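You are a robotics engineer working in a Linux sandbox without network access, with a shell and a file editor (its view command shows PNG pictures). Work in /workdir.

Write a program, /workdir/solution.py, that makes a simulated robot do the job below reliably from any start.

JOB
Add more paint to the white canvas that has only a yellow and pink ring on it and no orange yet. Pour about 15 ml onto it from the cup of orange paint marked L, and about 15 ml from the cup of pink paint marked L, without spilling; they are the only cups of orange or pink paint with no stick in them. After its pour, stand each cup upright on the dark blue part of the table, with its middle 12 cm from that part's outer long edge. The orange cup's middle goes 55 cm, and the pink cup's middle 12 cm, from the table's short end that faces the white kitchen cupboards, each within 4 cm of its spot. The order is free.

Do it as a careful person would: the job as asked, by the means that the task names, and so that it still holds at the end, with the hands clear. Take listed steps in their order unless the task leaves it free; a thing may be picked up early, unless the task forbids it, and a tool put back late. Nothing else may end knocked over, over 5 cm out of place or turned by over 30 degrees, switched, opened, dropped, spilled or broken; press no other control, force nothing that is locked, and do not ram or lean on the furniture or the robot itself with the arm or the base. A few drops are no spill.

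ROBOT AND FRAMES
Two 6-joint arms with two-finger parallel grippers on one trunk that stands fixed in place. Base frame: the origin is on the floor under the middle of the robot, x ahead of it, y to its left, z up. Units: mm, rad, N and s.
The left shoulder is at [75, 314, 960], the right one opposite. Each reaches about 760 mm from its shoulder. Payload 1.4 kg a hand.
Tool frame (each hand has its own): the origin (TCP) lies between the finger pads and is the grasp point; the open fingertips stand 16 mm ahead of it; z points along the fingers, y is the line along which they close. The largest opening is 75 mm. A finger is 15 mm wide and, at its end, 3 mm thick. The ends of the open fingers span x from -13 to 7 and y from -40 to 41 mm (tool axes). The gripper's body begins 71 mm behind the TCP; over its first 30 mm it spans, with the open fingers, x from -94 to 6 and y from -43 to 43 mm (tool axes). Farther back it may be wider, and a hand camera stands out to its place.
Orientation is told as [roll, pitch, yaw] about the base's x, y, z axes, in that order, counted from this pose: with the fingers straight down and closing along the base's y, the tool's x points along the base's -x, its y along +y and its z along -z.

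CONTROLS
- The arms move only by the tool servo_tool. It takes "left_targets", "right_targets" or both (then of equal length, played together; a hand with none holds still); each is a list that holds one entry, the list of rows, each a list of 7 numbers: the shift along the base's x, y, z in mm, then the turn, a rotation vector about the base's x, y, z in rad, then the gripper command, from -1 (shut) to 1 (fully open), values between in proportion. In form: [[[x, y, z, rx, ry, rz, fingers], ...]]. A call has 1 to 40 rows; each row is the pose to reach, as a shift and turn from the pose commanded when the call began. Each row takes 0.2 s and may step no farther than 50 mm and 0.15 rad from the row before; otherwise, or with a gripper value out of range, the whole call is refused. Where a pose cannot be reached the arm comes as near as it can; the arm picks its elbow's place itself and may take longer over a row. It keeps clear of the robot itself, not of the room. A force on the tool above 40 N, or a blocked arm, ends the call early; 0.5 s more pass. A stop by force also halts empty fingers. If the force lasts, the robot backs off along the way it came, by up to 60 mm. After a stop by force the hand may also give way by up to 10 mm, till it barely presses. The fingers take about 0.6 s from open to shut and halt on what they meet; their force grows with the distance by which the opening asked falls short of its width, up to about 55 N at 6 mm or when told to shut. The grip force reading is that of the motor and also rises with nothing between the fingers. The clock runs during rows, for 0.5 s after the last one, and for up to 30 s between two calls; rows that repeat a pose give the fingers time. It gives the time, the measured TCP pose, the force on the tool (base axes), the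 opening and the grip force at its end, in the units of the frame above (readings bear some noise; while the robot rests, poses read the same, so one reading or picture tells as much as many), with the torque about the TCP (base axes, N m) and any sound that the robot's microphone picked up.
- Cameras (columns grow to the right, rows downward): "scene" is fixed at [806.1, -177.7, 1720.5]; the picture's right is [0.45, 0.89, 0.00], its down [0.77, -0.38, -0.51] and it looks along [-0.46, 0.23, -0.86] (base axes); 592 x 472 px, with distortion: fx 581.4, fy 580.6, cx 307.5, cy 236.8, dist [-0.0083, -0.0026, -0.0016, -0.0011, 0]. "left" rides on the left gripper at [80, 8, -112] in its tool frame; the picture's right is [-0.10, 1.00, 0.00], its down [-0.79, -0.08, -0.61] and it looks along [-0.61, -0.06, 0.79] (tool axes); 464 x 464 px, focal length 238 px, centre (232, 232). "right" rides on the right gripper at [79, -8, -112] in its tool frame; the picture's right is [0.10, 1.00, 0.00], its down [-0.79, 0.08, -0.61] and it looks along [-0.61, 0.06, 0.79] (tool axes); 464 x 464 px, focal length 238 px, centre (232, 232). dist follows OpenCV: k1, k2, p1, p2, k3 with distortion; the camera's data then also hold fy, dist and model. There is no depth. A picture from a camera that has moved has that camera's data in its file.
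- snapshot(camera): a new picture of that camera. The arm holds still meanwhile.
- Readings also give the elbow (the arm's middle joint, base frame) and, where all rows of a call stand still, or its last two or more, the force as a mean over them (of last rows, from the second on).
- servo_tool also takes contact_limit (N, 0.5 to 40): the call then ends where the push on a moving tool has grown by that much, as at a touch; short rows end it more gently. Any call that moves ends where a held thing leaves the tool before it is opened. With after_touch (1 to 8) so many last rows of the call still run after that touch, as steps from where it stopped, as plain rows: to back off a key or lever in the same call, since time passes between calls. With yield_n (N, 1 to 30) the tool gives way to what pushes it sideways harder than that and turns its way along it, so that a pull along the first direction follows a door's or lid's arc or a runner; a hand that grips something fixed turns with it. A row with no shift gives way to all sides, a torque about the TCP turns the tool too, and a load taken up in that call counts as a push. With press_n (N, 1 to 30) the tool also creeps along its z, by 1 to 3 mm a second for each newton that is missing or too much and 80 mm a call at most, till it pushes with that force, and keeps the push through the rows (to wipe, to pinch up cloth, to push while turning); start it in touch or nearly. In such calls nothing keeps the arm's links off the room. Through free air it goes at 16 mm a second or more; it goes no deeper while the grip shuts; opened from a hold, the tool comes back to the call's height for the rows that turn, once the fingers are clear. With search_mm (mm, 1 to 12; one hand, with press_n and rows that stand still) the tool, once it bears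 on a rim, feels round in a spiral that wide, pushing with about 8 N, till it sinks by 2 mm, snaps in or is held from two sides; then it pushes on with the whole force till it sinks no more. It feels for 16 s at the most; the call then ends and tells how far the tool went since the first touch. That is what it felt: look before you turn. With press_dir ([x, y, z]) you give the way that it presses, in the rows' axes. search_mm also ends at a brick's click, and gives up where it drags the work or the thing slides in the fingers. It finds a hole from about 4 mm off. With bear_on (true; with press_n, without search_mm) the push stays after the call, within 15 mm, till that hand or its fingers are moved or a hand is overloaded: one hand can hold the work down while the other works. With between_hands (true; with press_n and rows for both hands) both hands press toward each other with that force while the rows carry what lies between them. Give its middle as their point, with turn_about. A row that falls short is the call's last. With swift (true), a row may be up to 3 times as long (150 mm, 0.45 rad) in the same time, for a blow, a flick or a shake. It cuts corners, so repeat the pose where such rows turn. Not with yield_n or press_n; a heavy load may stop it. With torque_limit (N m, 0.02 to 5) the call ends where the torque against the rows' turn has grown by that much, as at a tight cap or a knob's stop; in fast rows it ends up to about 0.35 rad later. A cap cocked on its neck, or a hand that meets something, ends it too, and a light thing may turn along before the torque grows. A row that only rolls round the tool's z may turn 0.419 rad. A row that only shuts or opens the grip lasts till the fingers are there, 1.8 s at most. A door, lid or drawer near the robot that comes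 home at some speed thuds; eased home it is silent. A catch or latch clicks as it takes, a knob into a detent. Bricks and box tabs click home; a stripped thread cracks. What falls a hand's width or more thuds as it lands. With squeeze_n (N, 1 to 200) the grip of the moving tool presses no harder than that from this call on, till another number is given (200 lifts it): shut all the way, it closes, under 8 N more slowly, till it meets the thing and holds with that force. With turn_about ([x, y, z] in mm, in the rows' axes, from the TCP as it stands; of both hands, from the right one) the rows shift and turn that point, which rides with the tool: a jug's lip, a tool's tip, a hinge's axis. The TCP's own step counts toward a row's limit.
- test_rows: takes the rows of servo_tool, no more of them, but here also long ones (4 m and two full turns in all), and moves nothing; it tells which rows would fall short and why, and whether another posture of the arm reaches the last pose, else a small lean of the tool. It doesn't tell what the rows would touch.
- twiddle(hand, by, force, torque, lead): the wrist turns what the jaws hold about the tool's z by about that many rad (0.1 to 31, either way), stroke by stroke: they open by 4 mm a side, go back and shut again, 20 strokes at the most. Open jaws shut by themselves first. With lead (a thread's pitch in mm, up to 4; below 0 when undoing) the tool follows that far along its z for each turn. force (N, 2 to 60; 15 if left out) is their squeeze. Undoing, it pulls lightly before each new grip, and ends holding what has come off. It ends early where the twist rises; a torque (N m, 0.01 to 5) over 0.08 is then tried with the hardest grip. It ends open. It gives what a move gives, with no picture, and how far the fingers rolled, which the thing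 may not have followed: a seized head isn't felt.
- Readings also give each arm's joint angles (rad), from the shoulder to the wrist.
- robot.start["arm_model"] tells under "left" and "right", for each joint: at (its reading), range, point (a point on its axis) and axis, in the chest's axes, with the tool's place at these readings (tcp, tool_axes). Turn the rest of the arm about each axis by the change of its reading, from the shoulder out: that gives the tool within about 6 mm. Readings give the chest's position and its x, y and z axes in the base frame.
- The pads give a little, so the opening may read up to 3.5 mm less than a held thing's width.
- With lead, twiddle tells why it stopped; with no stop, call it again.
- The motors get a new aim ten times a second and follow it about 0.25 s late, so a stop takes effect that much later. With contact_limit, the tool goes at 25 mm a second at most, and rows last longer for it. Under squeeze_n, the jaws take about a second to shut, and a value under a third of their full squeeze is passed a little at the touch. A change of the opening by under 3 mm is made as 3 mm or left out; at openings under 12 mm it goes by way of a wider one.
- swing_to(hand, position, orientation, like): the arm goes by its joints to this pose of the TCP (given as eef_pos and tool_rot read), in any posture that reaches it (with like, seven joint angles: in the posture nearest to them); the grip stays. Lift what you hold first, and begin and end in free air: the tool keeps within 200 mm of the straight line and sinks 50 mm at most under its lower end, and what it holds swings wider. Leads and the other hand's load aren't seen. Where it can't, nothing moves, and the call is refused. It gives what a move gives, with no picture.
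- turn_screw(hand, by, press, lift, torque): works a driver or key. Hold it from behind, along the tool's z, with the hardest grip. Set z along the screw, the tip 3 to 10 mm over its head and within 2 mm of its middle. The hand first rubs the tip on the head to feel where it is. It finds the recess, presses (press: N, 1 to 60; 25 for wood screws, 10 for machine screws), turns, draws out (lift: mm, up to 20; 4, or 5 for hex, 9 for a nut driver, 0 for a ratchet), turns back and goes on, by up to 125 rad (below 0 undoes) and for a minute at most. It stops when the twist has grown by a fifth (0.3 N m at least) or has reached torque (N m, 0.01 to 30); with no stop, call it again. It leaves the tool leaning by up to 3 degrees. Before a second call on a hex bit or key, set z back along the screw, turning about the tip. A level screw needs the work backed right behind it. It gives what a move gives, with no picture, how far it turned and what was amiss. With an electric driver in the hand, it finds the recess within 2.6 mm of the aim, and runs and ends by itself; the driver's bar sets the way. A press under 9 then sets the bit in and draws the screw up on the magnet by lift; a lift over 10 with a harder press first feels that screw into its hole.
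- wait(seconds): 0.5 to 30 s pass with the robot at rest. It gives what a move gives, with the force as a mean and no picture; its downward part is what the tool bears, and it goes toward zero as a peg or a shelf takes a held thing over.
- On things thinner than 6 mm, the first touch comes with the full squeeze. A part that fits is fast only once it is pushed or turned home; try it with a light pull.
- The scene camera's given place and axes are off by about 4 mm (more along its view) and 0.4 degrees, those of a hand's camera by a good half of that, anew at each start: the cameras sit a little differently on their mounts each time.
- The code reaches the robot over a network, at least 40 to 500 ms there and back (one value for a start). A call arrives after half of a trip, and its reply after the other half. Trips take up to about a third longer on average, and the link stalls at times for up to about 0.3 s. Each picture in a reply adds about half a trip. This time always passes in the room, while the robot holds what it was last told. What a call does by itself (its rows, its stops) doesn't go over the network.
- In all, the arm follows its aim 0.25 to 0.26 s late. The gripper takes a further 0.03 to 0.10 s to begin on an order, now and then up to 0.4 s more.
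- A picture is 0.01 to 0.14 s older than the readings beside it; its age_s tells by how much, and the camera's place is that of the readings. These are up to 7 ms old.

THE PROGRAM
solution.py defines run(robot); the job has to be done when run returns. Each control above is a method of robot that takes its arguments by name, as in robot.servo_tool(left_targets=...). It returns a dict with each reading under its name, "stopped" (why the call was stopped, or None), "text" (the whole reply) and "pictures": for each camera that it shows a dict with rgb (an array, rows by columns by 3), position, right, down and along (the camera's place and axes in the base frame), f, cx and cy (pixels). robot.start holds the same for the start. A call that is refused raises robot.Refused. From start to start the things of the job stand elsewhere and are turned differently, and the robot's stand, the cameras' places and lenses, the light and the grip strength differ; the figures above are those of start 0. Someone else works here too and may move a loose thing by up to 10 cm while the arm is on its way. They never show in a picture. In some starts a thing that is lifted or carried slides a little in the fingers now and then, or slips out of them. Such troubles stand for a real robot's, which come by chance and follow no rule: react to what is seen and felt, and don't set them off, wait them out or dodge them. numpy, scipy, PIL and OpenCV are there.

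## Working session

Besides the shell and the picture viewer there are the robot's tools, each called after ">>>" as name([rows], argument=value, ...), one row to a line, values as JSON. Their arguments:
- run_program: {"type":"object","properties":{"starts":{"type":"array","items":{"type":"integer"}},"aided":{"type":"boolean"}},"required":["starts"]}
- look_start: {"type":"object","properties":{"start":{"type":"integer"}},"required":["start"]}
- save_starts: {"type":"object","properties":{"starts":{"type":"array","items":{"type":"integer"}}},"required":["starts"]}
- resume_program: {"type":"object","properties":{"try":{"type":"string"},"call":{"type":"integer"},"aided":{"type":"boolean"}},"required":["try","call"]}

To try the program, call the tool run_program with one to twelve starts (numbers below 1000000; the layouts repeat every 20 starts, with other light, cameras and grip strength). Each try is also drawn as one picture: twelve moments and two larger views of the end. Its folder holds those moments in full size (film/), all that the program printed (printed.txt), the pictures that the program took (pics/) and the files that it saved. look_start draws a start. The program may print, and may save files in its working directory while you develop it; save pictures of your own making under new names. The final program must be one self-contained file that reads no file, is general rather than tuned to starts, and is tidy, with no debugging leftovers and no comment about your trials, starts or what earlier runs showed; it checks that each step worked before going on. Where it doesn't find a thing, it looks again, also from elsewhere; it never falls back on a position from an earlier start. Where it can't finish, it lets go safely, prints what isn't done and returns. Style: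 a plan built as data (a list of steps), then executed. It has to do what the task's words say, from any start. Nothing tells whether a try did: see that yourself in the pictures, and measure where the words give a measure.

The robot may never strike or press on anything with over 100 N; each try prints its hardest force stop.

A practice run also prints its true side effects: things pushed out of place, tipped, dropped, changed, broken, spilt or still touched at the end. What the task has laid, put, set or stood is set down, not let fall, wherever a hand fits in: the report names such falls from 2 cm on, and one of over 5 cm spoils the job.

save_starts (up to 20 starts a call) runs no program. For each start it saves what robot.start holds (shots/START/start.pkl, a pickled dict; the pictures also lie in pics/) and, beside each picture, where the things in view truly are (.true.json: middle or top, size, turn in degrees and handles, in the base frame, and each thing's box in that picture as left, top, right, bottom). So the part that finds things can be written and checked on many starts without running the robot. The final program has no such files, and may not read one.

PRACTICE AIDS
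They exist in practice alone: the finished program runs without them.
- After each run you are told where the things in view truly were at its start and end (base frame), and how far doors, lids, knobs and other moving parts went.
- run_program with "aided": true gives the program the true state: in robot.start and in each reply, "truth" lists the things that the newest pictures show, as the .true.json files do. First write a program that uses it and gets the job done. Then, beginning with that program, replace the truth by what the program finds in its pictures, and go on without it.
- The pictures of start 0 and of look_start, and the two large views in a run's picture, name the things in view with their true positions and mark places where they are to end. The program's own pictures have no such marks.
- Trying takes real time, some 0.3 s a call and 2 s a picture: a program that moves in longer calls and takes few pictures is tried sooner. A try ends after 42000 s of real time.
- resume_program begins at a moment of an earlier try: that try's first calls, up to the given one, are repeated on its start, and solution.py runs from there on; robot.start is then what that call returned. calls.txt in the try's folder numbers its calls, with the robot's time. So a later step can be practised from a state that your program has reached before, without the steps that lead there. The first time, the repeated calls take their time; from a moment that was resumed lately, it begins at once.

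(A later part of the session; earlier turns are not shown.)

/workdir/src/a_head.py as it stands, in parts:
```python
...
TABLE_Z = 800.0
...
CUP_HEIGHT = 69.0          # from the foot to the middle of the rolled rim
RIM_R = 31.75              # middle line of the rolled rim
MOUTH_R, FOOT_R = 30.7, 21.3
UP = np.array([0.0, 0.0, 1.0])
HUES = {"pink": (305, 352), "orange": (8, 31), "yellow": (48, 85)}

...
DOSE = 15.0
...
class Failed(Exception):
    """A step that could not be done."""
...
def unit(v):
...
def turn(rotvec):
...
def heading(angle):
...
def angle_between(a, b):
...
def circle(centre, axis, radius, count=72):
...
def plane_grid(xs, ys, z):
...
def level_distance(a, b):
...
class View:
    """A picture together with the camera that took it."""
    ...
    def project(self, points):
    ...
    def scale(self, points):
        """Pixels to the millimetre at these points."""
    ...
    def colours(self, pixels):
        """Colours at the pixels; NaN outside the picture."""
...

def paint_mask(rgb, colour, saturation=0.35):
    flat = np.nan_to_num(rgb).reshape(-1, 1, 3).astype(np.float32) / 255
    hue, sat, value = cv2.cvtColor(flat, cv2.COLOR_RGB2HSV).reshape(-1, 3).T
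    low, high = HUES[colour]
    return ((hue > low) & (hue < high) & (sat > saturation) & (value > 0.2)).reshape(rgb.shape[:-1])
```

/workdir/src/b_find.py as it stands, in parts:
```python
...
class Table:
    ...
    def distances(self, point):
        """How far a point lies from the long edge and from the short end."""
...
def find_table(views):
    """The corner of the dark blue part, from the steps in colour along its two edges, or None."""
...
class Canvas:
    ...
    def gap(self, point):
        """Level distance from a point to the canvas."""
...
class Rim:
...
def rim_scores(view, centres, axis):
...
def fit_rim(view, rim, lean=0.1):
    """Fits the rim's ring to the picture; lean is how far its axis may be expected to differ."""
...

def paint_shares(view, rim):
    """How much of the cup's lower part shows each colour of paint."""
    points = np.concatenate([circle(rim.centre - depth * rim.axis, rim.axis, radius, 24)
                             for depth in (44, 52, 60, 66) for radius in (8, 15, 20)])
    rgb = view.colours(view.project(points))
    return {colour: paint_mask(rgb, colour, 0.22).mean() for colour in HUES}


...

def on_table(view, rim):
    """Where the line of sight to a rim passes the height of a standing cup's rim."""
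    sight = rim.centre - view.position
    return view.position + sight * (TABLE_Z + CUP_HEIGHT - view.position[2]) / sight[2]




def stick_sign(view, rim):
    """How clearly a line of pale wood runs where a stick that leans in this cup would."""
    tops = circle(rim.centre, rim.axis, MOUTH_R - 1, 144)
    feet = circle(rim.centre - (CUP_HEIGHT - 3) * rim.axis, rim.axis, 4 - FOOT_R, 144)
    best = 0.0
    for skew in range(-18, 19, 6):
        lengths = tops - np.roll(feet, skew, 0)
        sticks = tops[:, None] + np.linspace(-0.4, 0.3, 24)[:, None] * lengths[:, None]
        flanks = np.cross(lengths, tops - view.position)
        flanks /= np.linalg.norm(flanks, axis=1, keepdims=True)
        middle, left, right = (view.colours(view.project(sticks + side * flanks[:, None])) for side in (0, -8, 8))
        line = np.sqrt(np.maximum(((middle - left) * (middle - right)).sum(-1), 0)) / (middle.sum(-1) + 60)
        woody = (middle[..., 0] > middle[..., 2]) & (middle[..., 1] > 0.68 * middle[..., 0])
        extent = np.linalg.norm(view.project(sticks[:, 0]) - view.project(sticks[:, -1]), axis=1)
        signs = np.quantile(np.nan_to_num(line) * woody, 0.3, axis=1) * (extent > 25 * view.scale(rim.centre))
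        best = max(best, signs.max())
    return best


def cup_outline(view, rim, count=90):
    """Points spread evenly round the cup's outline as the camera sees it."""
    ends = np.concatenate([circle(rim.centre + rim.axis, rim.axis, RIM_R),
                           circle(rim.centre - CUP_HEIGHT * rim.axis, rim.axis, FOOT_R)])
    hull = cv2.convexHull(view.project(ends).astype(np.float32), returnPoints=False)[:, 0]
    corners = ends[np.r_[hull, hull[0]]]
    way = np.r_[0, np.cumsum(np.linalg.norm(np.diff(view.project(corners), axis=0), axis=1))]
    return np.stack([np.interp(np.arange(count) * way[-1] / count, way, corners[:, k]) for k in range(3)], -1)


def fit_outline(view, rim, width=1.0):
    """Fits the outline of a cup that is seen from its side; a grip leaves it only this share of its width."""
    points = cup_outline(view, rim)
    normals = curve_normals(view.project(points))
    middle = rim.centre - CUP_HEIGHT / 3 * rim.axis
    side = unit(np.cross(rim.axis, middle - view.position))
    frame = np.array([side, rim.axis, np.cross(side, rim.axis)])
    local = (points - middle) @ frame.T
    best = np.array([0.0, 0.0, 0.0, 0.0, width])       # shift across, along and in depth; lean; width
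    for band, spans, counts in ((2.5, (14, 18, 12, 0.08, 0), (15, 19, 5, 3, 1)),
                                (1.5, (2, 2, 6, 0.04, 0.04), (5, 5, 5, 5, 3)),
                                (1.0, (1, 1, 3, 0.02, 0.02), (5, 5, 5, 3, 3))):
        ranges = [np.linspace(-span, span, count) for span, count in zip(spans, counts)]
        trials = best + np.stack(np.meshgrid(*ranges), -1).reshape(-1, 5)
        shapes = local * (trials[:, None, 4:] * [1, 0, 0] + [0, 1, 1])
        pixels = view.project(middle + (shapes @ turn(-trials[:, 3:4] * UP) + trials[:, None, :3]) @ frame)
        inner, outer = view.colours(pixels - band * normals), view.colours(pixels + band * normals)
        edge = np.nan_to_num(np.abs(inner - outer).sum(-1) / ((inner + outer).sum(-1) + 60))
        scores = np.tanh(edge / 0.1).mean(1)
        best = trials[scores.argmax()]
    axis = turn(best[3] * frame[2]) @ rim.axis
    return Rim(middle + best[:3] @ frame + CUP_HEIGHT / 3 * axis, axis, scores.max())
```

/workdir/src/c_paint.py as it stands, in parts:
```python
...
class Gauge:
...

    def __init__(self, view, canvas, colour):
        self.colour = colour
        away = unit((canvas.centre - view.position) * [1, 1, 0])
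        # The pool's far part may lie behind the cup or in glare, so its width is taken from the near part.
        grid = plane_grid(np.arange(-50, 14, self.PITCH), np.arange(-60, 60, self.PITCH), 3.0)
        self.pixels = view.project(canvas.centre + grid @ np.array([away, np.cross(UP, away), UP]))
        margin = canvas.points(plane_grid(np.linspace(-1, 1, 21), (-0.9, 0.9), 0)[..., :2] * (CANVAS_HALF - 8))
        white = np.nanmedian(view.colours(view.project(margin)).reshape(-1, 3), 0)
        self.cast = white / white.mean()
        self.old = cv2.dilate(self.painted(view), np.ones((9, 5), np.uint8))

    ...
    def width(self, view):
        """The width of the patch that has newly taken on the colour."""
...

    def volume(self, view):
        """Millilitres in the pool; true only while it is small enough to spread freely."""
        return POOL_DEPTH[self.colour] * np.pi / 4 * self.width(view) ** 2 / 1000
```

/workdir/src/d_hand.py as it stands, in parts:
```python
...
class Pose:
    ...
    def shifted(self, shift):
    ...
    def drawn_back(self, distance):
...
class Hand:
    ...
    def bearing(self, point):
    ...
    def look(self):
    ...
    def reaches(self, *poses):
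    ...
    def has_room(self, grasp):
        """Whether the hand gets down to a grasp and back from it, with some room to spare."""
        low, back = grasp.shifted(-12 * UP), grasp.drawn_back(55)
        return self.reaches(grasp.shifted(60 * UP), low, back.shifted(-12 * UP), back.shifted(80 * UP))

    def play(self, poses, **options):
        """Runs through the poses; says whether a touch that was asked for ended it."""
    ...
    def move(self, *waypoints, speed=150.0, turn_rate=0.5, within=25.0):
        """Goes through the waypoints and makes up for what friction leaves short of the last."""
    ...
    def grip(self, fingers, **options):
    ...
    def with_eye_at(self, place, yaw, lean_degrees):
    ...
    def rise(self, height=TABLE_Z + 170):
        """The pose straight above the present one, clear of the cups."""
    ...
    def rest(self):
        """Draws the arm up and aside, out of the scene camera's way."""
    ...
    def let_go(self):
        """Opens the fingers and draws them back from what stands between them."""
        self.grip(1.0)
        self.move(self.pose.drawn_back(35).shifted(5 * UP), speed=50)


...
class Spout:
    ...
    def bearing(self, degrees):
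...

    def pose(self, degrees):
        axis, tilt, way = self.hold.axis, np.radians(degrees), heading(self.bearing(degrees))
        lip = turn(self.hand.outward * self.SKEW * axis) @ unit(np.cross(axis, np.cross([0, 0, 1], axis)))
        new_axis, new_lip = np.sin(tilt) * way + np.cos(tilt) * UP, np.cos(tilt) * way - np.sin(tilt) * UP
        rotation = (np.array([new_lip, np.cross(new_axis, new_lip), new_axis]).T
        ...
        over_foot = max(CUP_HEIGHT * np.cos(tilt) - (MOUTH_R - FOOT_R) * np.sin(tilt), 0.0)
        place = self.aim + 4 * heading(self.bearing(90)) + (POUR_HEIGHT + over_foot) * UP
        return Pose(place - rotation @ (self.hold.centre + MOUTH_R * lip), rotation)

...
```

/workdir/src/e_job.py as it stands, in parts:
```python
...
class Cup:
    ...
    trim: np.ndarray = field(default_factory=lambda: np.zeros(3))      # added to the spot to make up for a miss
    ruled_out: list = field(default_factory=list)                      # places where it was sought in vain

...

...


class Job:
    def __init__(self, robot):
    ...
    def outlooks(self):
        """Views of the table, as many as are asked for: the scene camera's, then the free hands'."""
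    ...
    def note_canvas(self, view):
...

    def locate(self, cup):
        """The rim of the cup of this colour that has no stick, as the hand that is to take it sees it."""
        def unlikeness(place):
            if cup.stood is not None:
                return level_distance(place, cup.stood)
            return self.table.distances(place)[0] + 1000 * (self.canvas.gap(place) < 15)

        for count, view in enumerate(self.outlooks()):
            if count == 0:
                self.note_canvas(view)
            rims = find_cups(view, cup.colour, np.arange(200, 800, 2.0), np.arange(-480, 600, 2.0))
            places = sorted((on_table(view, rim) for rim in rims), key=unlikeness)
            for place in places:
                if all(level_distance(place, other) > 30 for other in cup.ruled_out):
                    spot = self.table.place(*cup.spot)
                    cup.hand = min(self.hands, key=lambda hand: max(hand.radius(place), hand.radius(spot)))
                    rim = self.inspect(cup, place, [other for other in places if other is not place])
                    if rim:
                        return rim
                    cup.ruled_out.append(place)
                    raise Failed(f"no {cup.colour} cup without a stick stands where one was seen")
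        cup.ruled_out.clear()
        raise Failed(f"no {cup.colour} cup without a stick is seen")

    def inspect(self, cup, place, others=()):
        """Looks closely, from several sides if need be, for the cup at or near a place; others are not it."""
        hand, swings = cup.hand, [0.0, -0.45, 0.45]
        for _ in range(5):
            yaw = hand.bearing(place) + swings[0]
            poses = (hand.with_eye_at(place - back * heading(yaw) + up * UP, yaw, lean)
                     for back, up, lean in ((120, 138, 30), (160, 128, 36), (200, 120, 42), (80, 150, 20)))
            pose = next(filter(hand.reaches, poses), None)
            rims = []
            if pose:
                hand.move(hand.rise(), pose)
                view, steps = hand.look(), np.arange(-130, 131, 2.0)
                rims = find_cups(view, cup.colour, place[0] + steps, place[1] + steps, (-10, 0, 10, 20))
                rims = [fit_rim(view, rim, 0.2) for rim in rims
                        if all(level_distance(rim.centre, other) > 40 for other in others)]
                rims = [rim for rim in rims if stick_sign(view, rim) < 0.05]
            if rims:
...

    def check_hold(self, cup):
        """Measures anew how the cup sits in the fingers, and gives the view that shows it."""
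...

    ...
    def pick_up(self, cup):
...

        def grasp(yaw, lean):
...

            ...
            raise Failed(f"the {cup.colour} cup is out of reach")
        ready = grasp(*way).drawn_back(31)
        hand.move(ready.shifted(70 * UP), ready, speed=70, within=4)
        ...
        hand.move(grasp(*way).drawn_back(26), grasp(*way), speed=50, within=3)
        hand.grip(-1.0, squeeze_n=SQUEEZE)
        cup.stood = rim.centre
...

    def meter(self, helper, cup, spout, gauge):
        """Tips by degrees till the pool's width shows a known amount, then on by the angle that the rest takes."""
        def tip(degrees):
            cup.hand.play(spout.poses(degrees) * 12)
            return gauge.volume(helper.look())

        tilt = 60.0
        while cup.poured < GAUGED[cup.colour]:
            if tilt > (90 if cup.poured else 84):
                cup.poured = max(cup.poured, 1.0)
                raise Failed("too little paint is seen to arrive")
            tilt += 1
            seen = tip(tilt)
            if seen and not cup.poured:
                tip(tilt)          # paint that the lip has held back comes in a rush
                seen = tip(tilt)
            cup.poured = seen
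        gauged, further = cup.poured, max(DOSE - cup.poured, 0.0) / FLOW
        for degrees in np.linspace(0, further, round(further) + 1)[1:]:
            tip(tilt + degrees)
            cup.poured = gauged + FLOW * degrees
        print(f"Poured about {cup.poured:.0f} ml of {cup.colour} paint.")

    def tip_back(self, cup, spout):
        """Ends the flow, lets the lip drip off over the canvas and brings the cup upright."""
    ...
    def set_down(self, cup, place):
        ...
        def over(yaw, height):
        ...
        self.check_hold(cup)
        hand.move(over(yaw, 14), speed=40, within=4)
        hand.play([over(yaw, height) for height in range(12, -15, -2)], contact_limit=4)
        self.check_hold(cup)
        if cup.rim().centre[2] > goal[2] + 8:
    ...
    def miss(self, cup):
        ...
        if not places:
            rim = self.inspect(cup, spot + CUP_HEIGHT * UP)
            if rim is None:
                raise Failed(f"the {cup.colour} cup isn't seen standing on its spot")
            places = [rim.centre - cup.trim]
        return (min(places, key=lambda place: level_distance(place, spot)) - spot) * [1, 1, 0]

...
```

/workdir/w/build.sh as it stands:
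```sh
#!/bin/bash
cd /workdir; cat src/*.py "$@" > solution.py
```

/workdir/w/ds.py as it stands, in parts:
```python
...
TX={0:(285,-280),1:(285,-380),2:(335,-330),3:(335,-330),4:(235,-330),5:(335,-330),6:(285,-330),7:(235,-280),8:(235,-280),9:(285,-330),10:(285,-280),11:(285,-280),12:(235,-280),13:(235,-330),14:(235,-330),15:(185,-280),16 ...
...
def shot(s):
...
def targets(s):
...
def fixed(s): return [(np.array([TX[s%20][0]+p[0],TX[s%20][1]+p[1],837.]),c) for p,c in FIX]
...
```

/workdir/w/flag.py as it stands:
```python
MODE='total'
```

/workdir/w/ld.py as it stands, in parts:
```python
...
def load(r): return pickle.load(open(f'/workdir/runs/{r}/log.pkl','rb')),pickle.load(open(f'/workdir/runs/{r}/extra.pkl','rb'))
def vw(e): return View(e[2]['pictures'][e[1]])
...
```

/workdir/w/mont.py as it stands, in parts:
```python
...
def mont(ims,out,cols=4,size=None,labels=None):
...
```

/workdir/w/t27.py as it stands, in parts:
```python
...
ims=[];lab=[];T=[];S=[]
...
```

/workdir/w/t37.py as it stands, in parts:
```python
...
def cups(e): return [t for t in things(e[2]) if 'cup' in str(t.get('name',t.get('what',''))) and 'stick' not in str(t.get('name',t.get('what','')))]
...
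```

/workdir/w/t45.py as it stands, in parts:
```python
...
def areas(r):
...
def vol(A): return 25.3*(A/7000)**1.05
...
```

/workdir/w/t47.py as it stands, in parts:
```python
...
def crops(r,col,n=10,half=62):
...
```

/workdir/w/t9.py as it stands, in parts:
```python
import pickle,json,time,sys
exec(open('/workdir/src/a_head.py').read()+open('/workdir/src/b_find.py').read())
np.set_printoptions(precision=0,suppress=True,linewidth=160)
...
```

```bash
cd /workdir; python - <<'E'
def sub(f,a,b):
    s=open(f).read(); assert s.count(a)==1,(f,a,s.count(a)); open(f,'w').write(s.replace(a,b))
def between(f,a,b,new):
    s=open(f).read(); i=s.index(a); j=s.index(b,i); open(f,'w').write(s[:i]+new+s[j:])
a='src/a_head.py'; b='src/b_find.py'; d='src/d_hand.py'; e='src/e_job.py'; c='src/c_paint.py'
between(b,'def paint_shares','def on_table','''def paint_in(view, rim):
    """The colour of the most vivid tenth of a cup's lower half, or None; glare and the cup's wall pale the rest."""
    points = np.concatenate([circle(rim.centre - depth * rim.axis, rim.axis, radius, 24)
                             for depth in range(30, 68, 4) for radius in (7, 14, 20)])
    hue, saturation = hue_and_saturation(view.colours(view.project(points)))
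    saturation = saturation * ((hue > -60) & (hue < 90))
    vivid = saturation >= np.quantile(saturation, 0.9)
    if np.median(saturation[vivid]) < 0.28:
        return None
    return min(HUES, key=lambda colour: abs(np.median(hue[vivid]) - np.mean(HUES[colour])))


def find_cups(view, colour, xs, ys, heights=(0.0,)):
    """Rims of the upright cups with paint of this colour over a grid of places, the clearest first."""
    found = []
    for height in heights:
        grid = plane_grid(xs, ys, TABLE_Z + CUP_HEIGHT + height)
        hue, saturation = hue_and_saturation(view.colours(view.project(grid - 50 * UP)))
        likely = maximum_filter((hue > -60) & (hue < 40) & (saturation > 0.3), 25)
        score = np.zeros(likely.shape)
        if likely.any():
            score[likely] = rim_scores(view, grid[likely], UP)
        peaks = (score > 0.4) & (score == maximum_filter(score, 15))
        found += zip(score[peaks], grid[peaks])
    rims = []
    for _, centre in sorted(found, key=lambda entry: -entry[0])[:60]:
        known = any(angle_between(centre - view.position, rim.centre - view.position)
                    < 20 / np.linalg.norm(centre - view.position) for rim in rims)
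        if known or paint_in(view, Rim(centre, UP)) != colour:
            continue
        rim = fit_rim(view, Rim(centre, UP), 0.05)
        if (rim.support > 0.62 and angle_between(rim.axis, UP) < 0.25 and abs(rim.centre[2] - centre[2]) < 50
                and paint_in(view, rim) == colour):
            rims.append(rim)
    return rims


''')
between(b,'\n\n\n\ndef stick_sign','def cup_outline','''


def stick_signs(view, rim):
    """For each way in which a stick can lean in this cup, how clearly a line of pale wood runs there."""
    outward = circle(np.zeros(3), rim.axis, 1.0, 120)
    tops, foot = rim.centre + (MOUTH_R - 1.5) * outward, rim.centre - (CUP_HEIGHT - 3) * rim.axis
    cast = np.nanmedian(view.colours(view.project(circle(rim.centre, rim.axis, RIM_R))), 0)
    signs = []
    for out, aside in ((-17, 0), (-12, -12), (-12, 12), (-6, 0), (0, -12), (0, 12), (4, 0)):
        lengths = tops - (foot + out * outward + aside * np.cross(rim.axis, outward))
        sticks = tops[:, None] + np.linspace(-0.15, 0.33, 20)[:, None] * lengths[:, None]
        flanks = np.cross(lengths, tops - view.position)[:, None]
        flanks *= 8.5 / np.linalg.norm(flanks, axis=-1, keepdims=True)
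        rgb = view.colours(view.project([sticks, sticks - flanks, sticks + flanks]))
        red, green, blue = np.moveaxis(np.log((rgb + 10) / (cast + 10)), -1, 0)
        middle, left, right = np.stack([2 * (red - blue), 2 * green - red - blue, (red + green + blue) / 4], -1)
        line = np.sqrt(np.maximum(((middle - left) * (middle - right)).sum(-1), 0))
        woody = (red - blue > 0.085) & (red - green < 0.35) & (red > green) & (green > blue) & (rgb[..., 0] < 250)
        signs.append(np.quantile(np.nan_to_num(line) * woody[0], 0.4, axis=1))
    return maximum_filter(np.array(signs), (1, 5), mode="wrap")


def has_stick(sightings):
    """Whether most of these views of a cup, each with its rim, show the same stick."""
    return np.median([stick_signs(view, rim) for view, rim in sightings], 0).max() > 0.2


''')
sub(b,'(14, 18, 12, 0.08, 0), (15, 19, 5, 3, 1)','(20, 18, 12, 0.08, 0), (21, 19, 5, 3, 1)')
sub(a,'HUES = {"pink": (305, 352), "orange": (8, 31), "yellow": (48, 85)}','HUES = {"pink": (-55, -8), "orange": (8, 31), "yellow": (48, 85)}      # degrees from red')
s=open(a).read(); s=s[:s.index('def paint_mask')]+'''def hue_and_saturation(rgb):
    """Hue in degrees from red, and saturation, which counts as none in the dark and outside the picture."""
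    flat = np.nan_to_num(rgb).reshape(-1, 1, 3).astype(np.float32) / 255
    hue, saturation, value = np.moveaxis(cv2.cvtColor(flat, cv2.COLOR_RGB2HSV).reshape(rgb.shape), -1, 0)
    return (hue + 180) % 360 - 180, saturation * (value > 0.2)


def paint_mask(rgb, colour, least_saturation):
    hue, saturation = hue_and_saturation(rgb)
    return (hue > HUES[colour][0]) & (hue < HUES[colour][1]) & (saturation > least_saturation)


'''; open(a,'w').write(s)
between(a,'POOL_DEPTH','POUR_HEIGHT','''POOL_DEPTHS = (3.2, 3.9)   # the first paint spreads on bare canvas, the second sinks into the first
GAUGED = (9.0, 6.0)        # so much of each is gauged by the pool's width, the rest by the tilt
FLOW = 1.3                 # ml that leave a running cup for each further degree of tilt
''')
sub(c,'''    def __init__(self, view, canvas, colour):
        self.colour = colour''','''    def __init__(self, view, canvas, colour):
        self.colour = colour''')
s=open(c).read(); s=s[:s.index('\n    def volume')]; open(c,'w').write(s)
sub(d,'''        self.move(self.pose.drawn_back(35).shifted(5 * UP), speed=50)
''','''        back = self.pose.drawn_back(40).shifted(5 * UP)
        if self.reaches(back):
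            self.move(back, speed=50)
''')
sub(d,'grasp.drawn_back(55)','grasp.drawn_back(70)')
sub(d,'''    def pose(self, degrees):
''','''    def pose(self, degrees, roll_degrees=0.0):
''')
sub(d,'''        lip = turn(self.hand.outward * self.SKEW * axis) @ unit(np.cross(axis, np.cross([0, 0, 1], axis)))
''','''        skew = self.hand.outward * self.SKEW + np.radians(roll_degrees)
        lip = turn(skew * axis) @ unit(np.cross(axis, np.cross([0, 0, 1], axis)))
''')
sub(e,'''    ruled_out: list = field(default_factory=list)                      # places where it was sought in vain''','''    in_vain: list = field(default_factory=list)                        # places where it was sought and not found''')
between(e,'    def locate','    def check_hold','''    def locate(self, cup):
        """The rim of the cup of this colour that has no stick, as the hand that is to take it sees it."""
        def unlikeness(place):
            doubt = 150 * sum(level_distance(place, other) < 50 for other in cup.in_vain)
            if cup.stood is not None:
                return doubt + level_distance(place, cup.stood)
            return doubt + self.table.distances(place)[0]

        places = []
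        for count, view in enumerate(self.outlooks()):
            if count == 0:
                self.note_canvas(view)
            rims = find_cups(view, cup.colour, np.arange(200, 800, 2.0), np.arange(-480, 600, 2.0))
            places += [place for place in (on_table(view, rim) for rim in rims) if self.canvas.gap(place) > 0
                       and all(level_distance(place, other) > 50 for other in places)]
            if places and not cup.in_vain:
                break
        if not places:
            raise Failed(f"no {cup.colour} cup is seen")
        place, spot = min(places, key=unlikeness), self.table.place(*cup.spot)
        cup.hand = min(self.hands, key=lambda hand: max(hand.radius(place), hand.radius(spot)))
        sightings = self.inspect(cup, place)
        if len(sightings) < 2 or has_stick(sightings):
            cup.in_vain.append(place)
            raise Failed(f"no {cup.colour} cup without a stick stands where one was seen")
        return sightings[-1][1]

    def inspect(self, cup, place):
        """Close views, from both sides and then head on, of the cup at or near a place, each with its rim."""
        hand, sightings = cup.hand, []
        swings = [-0.5 * hand.outward, 0.5 * hand.outward, 0.0]
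        for count in range(6):
            if count == len(swings):
                break
            yaw = hand.bearing(place) + swings[count]
            poses = (hand.with_eye_at(place - back * heading(yaw) + up * UP, yaw, lean)
                     for back, up, lean in ((120, 138, 30), (160, 128, 36), (200, 120, 42), (80, 150, 20)))
            pose = next(filter(hand.reaches, poses), None)
            if pose is None:
                continue
            hand.move(hand.rise(), pose)
            view, steps = hand.look(), np.arange(-130, 131, 2.0)
            rims = find_cups(view, cup.colour, place[0] + steps, place[1] + steps, (-10, 0, 10, 20))
            rim = min(rims, key=lambda rim: level_distance(rim.centre, place), default=None)
            if rim is None or level_distance(rim.centre, place) > 135:
                continue
            if level_distance(rim.centre, place) > 45:
                sightings, swings = [], swings[:count + 1] + swings[:3]
            else:
                sightings.append((view, fit_rim(view, rim, 0.2)))
            place = rim.centre
        return sightings

''')
between(e,'        ready = grasp(*way)','        hand.grip(-1.0','''        hand.move(grasp(*way).drawn_back(55).shifted(70 * UP), speed=100)
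        for distance in (55, 30):
            hand.move(grasp(*way).drawn_back(distance), speed=60, within=4)
            rim = fit_outline(hand.look(), rim)
            if rim.support < 0.62:
                raise Failed(f"the {cup.colour} cup no longer stands before the fingers")
        hand.move(grasp(*way).drawn_back(26), grasp(*way), speed=50, within=3)
''')
between(e,'    def meter','    def tip_back','''    def meter(self, helper, cup, spout, gauge):
        """Tips by degrees till the pool's width shows a known amount, then on by the angle that the rest takes."""
        def tip(by):
            # Rocking the cup about its axis keeps the thick paint from hanging at the lip.
            nonlocal tilt, roll
            cup.hand.play([spout.pose(*angles) for angles in np.linspace((tilt, roll), (tilt + by, -roll), 13)[1:]])
            tilt, roll = tilt + by, -roll
            return np.pi / 4 * gauge.width(helper.look()) ** 2 * POOL_DEPTHS[layer] / 1000

        tilt, roll, layer = 60.0, 7.0, sum(other.poured > 0 for other in self.cups.values())
        cup.hand.move(spout.pose(tilt, roll), turn_rate=0.15)
        while cup.poured < GAUGED[layer]:
            if tilt > (90 if cup.poured else 84):
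                cup.poured = max(cup.poured, 1.0)
                raise Failed("too little paint is seen to arrive")
            cup.poured = tip(1.0)
        further = max(DOSE - cup.poured, 0.0) / FLOW
        for _ in range(round(further)):
            tip(further / round(further))
            cup.poured += FLOW * further / round(further)
        print(f"Poured about {cup.poured:.0f} ml of {cup.colour} paint.")

''')
sub(e,'''            rim = self.inspect(cup, spot + CUP_HEIGHT * UP)
            if rim is None:
                raise Failed(f"the {cup.colour} cup isn't seen standing on its spot")
            places = [rim.centre - cup.trim]
''','''            places = [rim.centre - cup.trim for _, rim in self.inspect(cup, spot + CUP_HEIGHT * UP)[-1:]]
        if not places:
            raise Failed(f"the {cup.colour} cup isn't seen standing on its spot")
''')
sub(e,'''        hand.move(over(yaw, 14), speed=40, within=4)
        hand.play([over(yaw, height) for height in range(12, -15, -2)], contact_limit=4)
''','''        hand.move(over(yaw, 14), speed=40, within=4)
        hand.play([hand.pose.shifted(-depth * UP) for depth in range(2, 29, 2)], contact_limit=4)
''')
E
grep -n "paint_shares\|stick_sign(" src/*.py; cd w; cat > t49.py <<'E'
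from ds import *
import time
bad=0;T=[]
for s in range(80):
    d,t=shot(s); V=View(d['pictures']['scene']); tg=targets(s); o=''
    for col in ('orange','pink'):
        t0=time.time(); R=find_cups(V,col,np.arange(200,800,2.),np.arange(-480,600,2.)); T.append(time.time()-t0)
        P=sorted((on_table(V,r) for r in R),key=lambda p:p[0])
        known=[tg[col]]+[p for p,c in fixed(s) if c==col]
        false=[p[:2].round() for p in P if min(level_distance(p,q) for q in known)>45 and p[1]-TX[s%20][1]<860]
        if not P or level_distance(P[0],tg[col])>35 or false: o+=f' {col} {P[0] if P else None} true {tg[col]} false {false}'
    if o: print(s,o)
print(np.mean(T),np.max(T))
D=pickle.load(open('D.pkl','rb')); G=pickle.load(open('G.pkl','rb')); st=np.arange(-130,131,2.); n=0;T=[]
H=[(x['pic'],x['p'],x['col'],x['s']) for x in D if x['kind']=='hand' and not x['stick'] and level_distance(x['p'],np.array(x['pic']['position']))<250]
H+=[(v[0],v[1][0],'orange' if v[1][0][1]>0 else 'pink',g[0]) for g in G if g[1]=='target' for v in g[2]]
for pic,p,col,s in H:
    V=View(pic); t0=time.time(); R=find_cups(V,col,p[0]+st+7,p[1]+st-5,(-10,0,10,20)); T.append(time.time()-t0); n+=1
    near=[r for r in R if level_distance(r.centre,p)<135]
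    if len(near)!=1 or level_distance(near[0].centre,p)>25: print('hand',s,col,p,[(r.centre,r.support) for r in R])
print(n,np.mean(T))
E
time python t49.py
```

```text
28  orange [497.6 364.  869. ] true [496. 364. 835.] false [array([ 674., -235.])]
40  orange [482.2 344.9 869. ] true [477. 344. 835.] false [array([ 725., -227.])]
48  orange [496.4 365.  869. ] true [496. 364. 835.] false [array([ 675., -227.])]
0.21509923189878463 0.6820003986358643
hand 018_start30 pink [ 638.8 -114.8  868.9] [(array([ 638.8, -114.8,  868.9]), np.float64(1.0)), (array([ 726.8, -167.1,  868.8]), np.float64(0.975)), (array([ 721.8, -231.9,  870.1]), np.float64(0.8916666666666667))]
hand 018_start35 pink [ 438.1 -205.8  864.6] [(array([ 438.2, -205.8,  864.6]), np.float64(1.0)), (array([ 571.3, -225. ,  885.9]), np.float64(0.6666666666666666))]
87 0.11370835633113466
real	0m46.600s
user	0m43.456s
sys	0m3.275s
```

```bash
cd /workdir; echo "MODE='rest'" > w/flag.py; w/build.sh w/lab5.py w/flag.py; python -c "import solution"
```

```text
(no output)
```

>>> run_program(starts=[10,17,18,12,16,19], aided=true)

```text
start 10: the program ran to its end; ended at 547 s after 241 calls; force stops 0; side effects: spilled 27 ml or g; something was spilt; picture: runs/020_start10/film.png
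truly, at the start (base frame, mm): paint cup middle [506.0, 348.0, 835.0], turned 92.0 degrees; ring patterned canvas middle [414.0, 27.0, 808.0], turned -73.0 degrees; paint cup middle [639.0, -110.0, 837.0], turned 168.0 degrees; paint cup middle [722.0, -228.0, 837.0], turned -90.0 degrees; pink-tipped cup-a stirring stick middle [736.0, -225.0, 854.0], turned -168.0 degrees; paint cup middle [728.0, -163.0, 837.0], turned -90.0 degrees; yellow-tipped cup-a stirring stick middle [735.0, -148.0, 856.0], turned -114.0 degrees; paint cup middle [720.0, -77.0, 837.0], turned -90.0 degrees; orange-tipped cup-a stirring stick middle [725.0, -61.0, 856.0], turned -108.0 degrees
truly, at the end (base frame, mm): paint cup middle [427.0, 300.0, 835.0], turned 77.0 degrees; ring patterned canvas middle [414.0, 27.0, 808.0], turned -73.0 degrees; paint cup middle [417.0, -132.0, 835.0], turned 177.0 degrees
Poured about 15 ml of orange paint.
[14, 16, 18, 21, 32, 41, 51, 57, 65, 66, 69, 71] 27
Poured about 15 ml of pink paint.
[16, 22, 25, 25, 26, 28, 31, 38, 38, 38, 38, 39, 40, 42, 44, 47, 49, 51, 53, 54, 56, 57] 29
The orange cup stands 24 mm from its spot.
The pink cup stands 22 mm from its spot.
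The job is done.

start 17: the program ran to its end; ended at 456 s after 193 calls; force stops 0; side effects: spilled 26 ml or g; something was spilt; picture: runs/020_start17/film.png
truly, at the start (base frame, mm): paint cup middle [476.0, 255.0, 835.0], turned -6.0 degrees; ring patterned canvas middle [450.0, -82.0, 808.0], turned 98.0 degrees; pouring table top [746.0, 234.0, 800.0], turned -90.0 degrees; paint cup middle [534.0, -298.0, 835.0], turned -152.0 degrees; paint cup middle [722.0, -328.0, 837.0], turned -90.0 degrees; paint cup middle [728.0, -263.0, 837.0], turned -90.0 degrees; pink-tipped cup-a stirring stick middle [736.0, -325.0, 854.0], turned -168.0 degrees; yellow-tipped cup-a stirring stick middle [735.0, -248.0, 856.0], turned -114.0 degrees; paint cup middle [731.0, 289.0, 837.0], turned -90.0 degrees; orange-tipped cup-g stirring stick middle [734.0, 273.0, 856.0], turned 99.0 degrees; paint cup middle [721.0, 203.0, 837.0], turned -90.0 degrees; paint cup middle [720.0, -177.0, 837.0], turned -90.0 degrees; paint cup middle [728.0, 391.0, 837.0], turned -90.0 degrees; pink-tipped cup-g stirring stick middle [708.0, 139.0, 854.0], turned -12.0 degrees; orange-tipped cup-a stirring stick middle [725.0, -161.0, 856.0], turned -108.0 degrees; paint cup middle [723.0, 136.0, 837.0], turned -90.0 degrees
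truly, at the end (base frame, mm): paint cup middle [401.0, 169.0, 835.0], turned -19.0 degrees; ring patterned canvas middle [450.0, -82.0, 808.0], turned 98.0 degrees; paint cup middle [398.0, -252.0, 835.0], turned -117.0 degrees
Poured about 15 ml of orange paint.
[16, 28, 37, 45, 54, 61, 66, 68, 71, 74] 16
Poured about 15 ml of pink paint.
[15, 28, 31, 38, 44, 48, 53, 56, 58, 59, 61, 62] 18
The orange cup stands 9 mm from its spot.
The pink cup stands 9 mm from its spot.
The job is done.

start 18: the program ran to its end; ended at 457 s after 205 calls; force stops 0; side effects: spilled 25 ml or g; something was spilt; picture: runs/020_start18/film.png
truly, at the start (base frame, mm): paint cup middle [577.0, 285.0, 835.0], turned 96.0 degrees; ring patterned canvas middle [489.0, 5.0, 808.0], turned 90.0 degrees; pouring table top [796.0, 284.0, 800.0], turned -90.0 degrees; paint cup middle [557.0, -211.0, 835.0], turned 90.0 degrees; pink-tipped cup-g stirring stick middle [758.0, 189.0, 854.0], turned -12.0 degrees; paint cup middle [771.0, 253.0, 837.0], turned -90.0 degrees; orange-tipped cup-g stirring stick middle [784.0, 323.0, 856.0], turned 99.0 degrees; paint cup middle [781.0, 339.0, 837.0], turned -90.0 degrees; paint cup middle [778.0, -213.0, 837.0], turned -90.0 degrees; paint cup middle [773.0, 186.0, 837.0], turned -90.0 degrees; paint cup middle [770.0, -127.0, 837.0], turned -90.0 degrees; orange-tipped cup-a stirring stick middle [775.0, -111.0, 856.0], turned -108.0 degrees; yellow-tipped cup-p stirring stick middle [794.0, 499.0, 854.0], turned 36.0 degrees
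truly, at the end (base frame, mm): paint cup middle [460.0, 224.0, 835.0], turned 90.0 degrees; ring patterned canvas middle [489.0, 5.0, 808.0], turned 90.0 degrees; pouring table top [796.0, 284.0, 800.0], turned -90.0 degrees; paint cup middle [456.0, -198.0, 835.0], turned 92.0 degrees
Poured about 15 ml of orange paint.
[20, 30, 40, 51, 56, 61, 66, 69, 71, 74] 20
Poured about 15 ml of pink paint.
[22, 26, 33, 38, 44, 49, 53, 57, 60, 64, 66, 72] 21
The orange cup stands 7 mm from its spot.
The pink cup stands 7 mm from its spot.
The job is done.

start 12: the program ran to its end; ended at 450 s after 216 calls; force stops 0; side effects: spilled 22 ml or g; something was spilt; picture: runs/020_start12/film.png
truly, at the start (base frame, mm): paint cup middle [412.0, 365.0, 835.0], turned 36.0 degrees; ring patterned canvas middle [367.0, 46.0, 808.0], turned 156.0 degrees; pouring table top [696.0, 334.0, 800.0], turned -90.0 degrees; paint cup middle [508.0, -218.0, 835.0], turned 177.0 degrees; paint cup middle [672.0, -228.0, 837.0], turned -90.0 degrees; paint cup middle [678.0, -163.0, 837.0], turned -90.0 degrees; yellow-tipped cup-a stirring stick middle [685.0, -148.0, 856.0], turned -114.0 degrees; paint cup middle [670.0, -77.0, 837.0], turned -90.0 degrees; orange-tipped cup-a stirring stick middle [675.0, -61.0, 856.0], turned -108.0 degrees; paint cup middle [678.0, 491.0, 837.0], turned -90.0 degrees; paint cup middle [706.0, 558.0, 837.0], turned -90.0 degrees; paint cup middle [681.0, 389.0, 837.0], turned -90.0 degrees; paper cup middle [782.0, -78.0, 831.0], turned -80.0 degrees
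truly, at the end (base frame, mm): paint cup middle [362.0, 279.0, 835.0], turned -32.0 degrees; ring patterned canvas middle [367.0, 46.0, 808.0], turned 156.0 degrees; pouring table top [696.0, 334.0, 800.0], turned -90.0 degrees; paint cup middle [366.0, -154.0, 835.0], turned -129.0 degrees
Poured about 15 ml of orange paint.
[18, 26, 35, 42, 48, 53, 58, 62, 66, 70, 73, 75] 21
Poured about 15 ml of pink paint.
[17, 24, 26, 33, 37, 41, 45, 47, 64, 49, 65, 51, 64, 53] 24
The orange cup stands 9 mm from its spot.
The pink cup stands 10 mm from its spot.
The job is done.

start 16: the program ran to its end; ended at 434 s after 204 calls; force stops 0; side effects: spilled 24 ml or g; something was spilt; picture: runs/020_start16/film.png
truly, at the start (base frame, mm): paint cup middle [574.0, 235.0, 835.0], turned -15.0 degrees; ring patterned canvas middle [451.0, -11.0, 808.0], turned 73.0 degrees; paint cup middle [542.0, -208.0, 835.0], turned -99.0 degrees; pink-tipped cup-g stirring stick middle [758.0, 189.0, 854.0], turned -12.0 degrees; paint cup middle [771.0, 253.0, 837.0], turned -90.0 degrees; paint cup middle [773.0, 186.0, 837.0], turned -90.0 degrees; paint cup middle [778.0, 441.0, 837.0], turned -90.0 degrees; paint cup middle [770.0, -127.0, 837.0], turned -90.0 degrees; orange-tipped cup-a stirring stick middle [775.0, -111.0, 856.0], turned -108.0 degrees; yellow-tipped cup-p stirring stick middle [794.0, 499.0, 854.0], turned 36.0 degrees
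truly, at the end (base frame, mm): paint cup middle [458.0, 226.0, 835.0], turned -19.0 degrees; ring patterned canvas middle [451.0, -11.0, 808.0], turned 73.0 degrees; paint cup middle [456.0, -211.0, 835.0], turned -93.0 degrees
Poured about 15 ml of orange paint.
[22, 35, 45, 51, 57, 63, 66, 69, 71, 73] 18
Poured about 15 ml of pink paint.
[22, 29, 35, 41, 46, 50, 55, 58, 61, 63, 67, 69] 22
The orange cup stands 4 mm from its spot.
The pink cup stands 5 mm from its spot.
The job is done.

start 19: the program ran to its end; ended at 440 s after 207 calls; force stops 0; side effects: spilled 14 ml or g; something was spilt; picture: runs/020_start19/film.png
truly, at the start (base frame, mm): paint cup middle [477.0, 308.0, 835.0], turned 12.0 degrees; ring patterned canvas middle [423.0, 56.0, 808.0], turned 97.0 degrees; paint cup middle [582.0, -193.0, 835.0], turned 93.0 degrees; paint cup middle [722.0, -228.0, 837.0], turned -90.0 degrees; pink-tipped cup-a stirring stick middle [736.0, -225.0, 854.0], turned -168.0 degrees; paint cup middle [728.0, -163.0, 837.0], turned -90.0 degrees; yellow-tipped cup-a stirring stick middle [735.0, -148.0, 856.0], turned -114.0 degrees; paint cup middle [720.0, -77.0, 837.0], turned -90.0 degrees; orange-tipped cup-a stirring stick middle [725.0, -61.0, 856.0], turned -108.0 degrees
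truly, at the end (base frame, mm): paint cup middle [406.0, 278.0, 835.0], turned 7.0 degrees; ring patterned canvas middle [423.0, 56.0, 808.0], turned 97.0 degrees; pouring table top [746.0, 334.0, 800.0], turned -90.0 degrees; paint cup middle [582.0, -193.0, 835.0], turned 93.0 degrees
Poured about 15 ml of orange paint.
[20, 31, 43, 50, 55, 61, 65, 69, 72, 74] 21
Trying to pick up the pink cup: no pink cup without a stick stands where one was seen
Trying to pick up the pink cup: no pink cup without a stick stands where one was seen
Trying to pick up the pink cup: no pink cup without a stick stands where one was seen
Trying to pick up the pink cup: no pink cup without a stick stands where one was seen
The orange cup stands 7 mm from its spot.
Not done: pick up the pink cup; pour the pink paint; stand the pink cup on its spot; check the pink cup's place.
```

```bash
cd /workdir/w; cat > t50.py <<'E'
from ds import *
from t45 import areas,vol
from t47 import crops
L,(X,M)=load('020_start19'); ims=[];lab=[]; S=[]
es=[e for e in L if e[0].startswith('pink') and 'inspect' in e[0]]; st=np.arange(-130,131,2.)
print(len(es))
for e in es[:3]:
    V=vw(e); R=find_cups(V,'pink',582+st,-193+st,(-10,0,10,20)); print(V.position,[(r.centre,r.support) for r in R])
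    r=fit_rim(V,min(R,key=lambda r:level_distance(r.centre,np.array([582,-193,0]))),0.2); S.append(stick_signs(V,r)); 
    u=V.project(r.centre).astype(int); k=int(62*V.scale(r.centre)); im=cv2.copyMakeBorder(img(e),200,200,200,200,0)
    ims.append(im[200+u[1]-k:200+u[1]+k,200+u[0]-k:200+u[0]+k][::-1,::-1].copy()); lab.append('19')
m=np.median(S,0); i=np.unravel_index(m.argmax(),m.shape); print(m.max(),i,[s[i] for s in S])
a,b=crops('020_start12','pink',5); ims+=a; lab+=b
a,b=crops('020_start10','pink',24); ims+=a[::3]; lab+=b[::3]
mont(ims,'o.png',8,(248,248),lab)
for s in (10,17,18,12,16,19):
    f=lambda d:{k:round(float(vol(v)),1) for k,v in d.items()}
    print(s,f(areas(f'020_start{s}')))
L,(X,M)=load('020_start10'); T=find_table([vw(L[0])]); print(T.corner,np.degrees(T.yaw))
E
python t50.py 2>&1 | grep -v Warn
```

```text
8
[ 485.5 -272.4 1011.1] [(array([ 717.9, -233.7,  874.9]), np.float64(0.9)), (array([ 580.8, -189.2,  873. ]), np.float64(0.975))]
[ 465.3 -157.1 1011.7] [(array([ 585.4, -185.7,  873.6]), np.float64(1.0)), (array([ 715.2, -228.8,  883.3]), np.float64(0.7916666666666666))]
[ 466.9 -206.2 1001.9] [(array([ 582.6, -188.8,  873.9]), np.float64(0.9916666666666667)), (array([ 717.7, -233.9,  878.6]), np.float64(0.675))]
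0.30617842 (np.int64(2), np.int64(70)) [np.float32(0.30617842), np.float32(0.43997452), np.float32(0.0)]
10 {'orange': 7.0, 'pink': 10.8}
17 {'orange': 15.2, 'pink': 11.8}
18 {'orange': 13.8, 'pink': 11.9}
12 {'orange': 14.4, 'pink': 9.4}
16 {'orange': 14.6, 'pink': 11.0}
19 {'orange': 14.8}
[ 298.2 -255.4  800. ] 0.5
```

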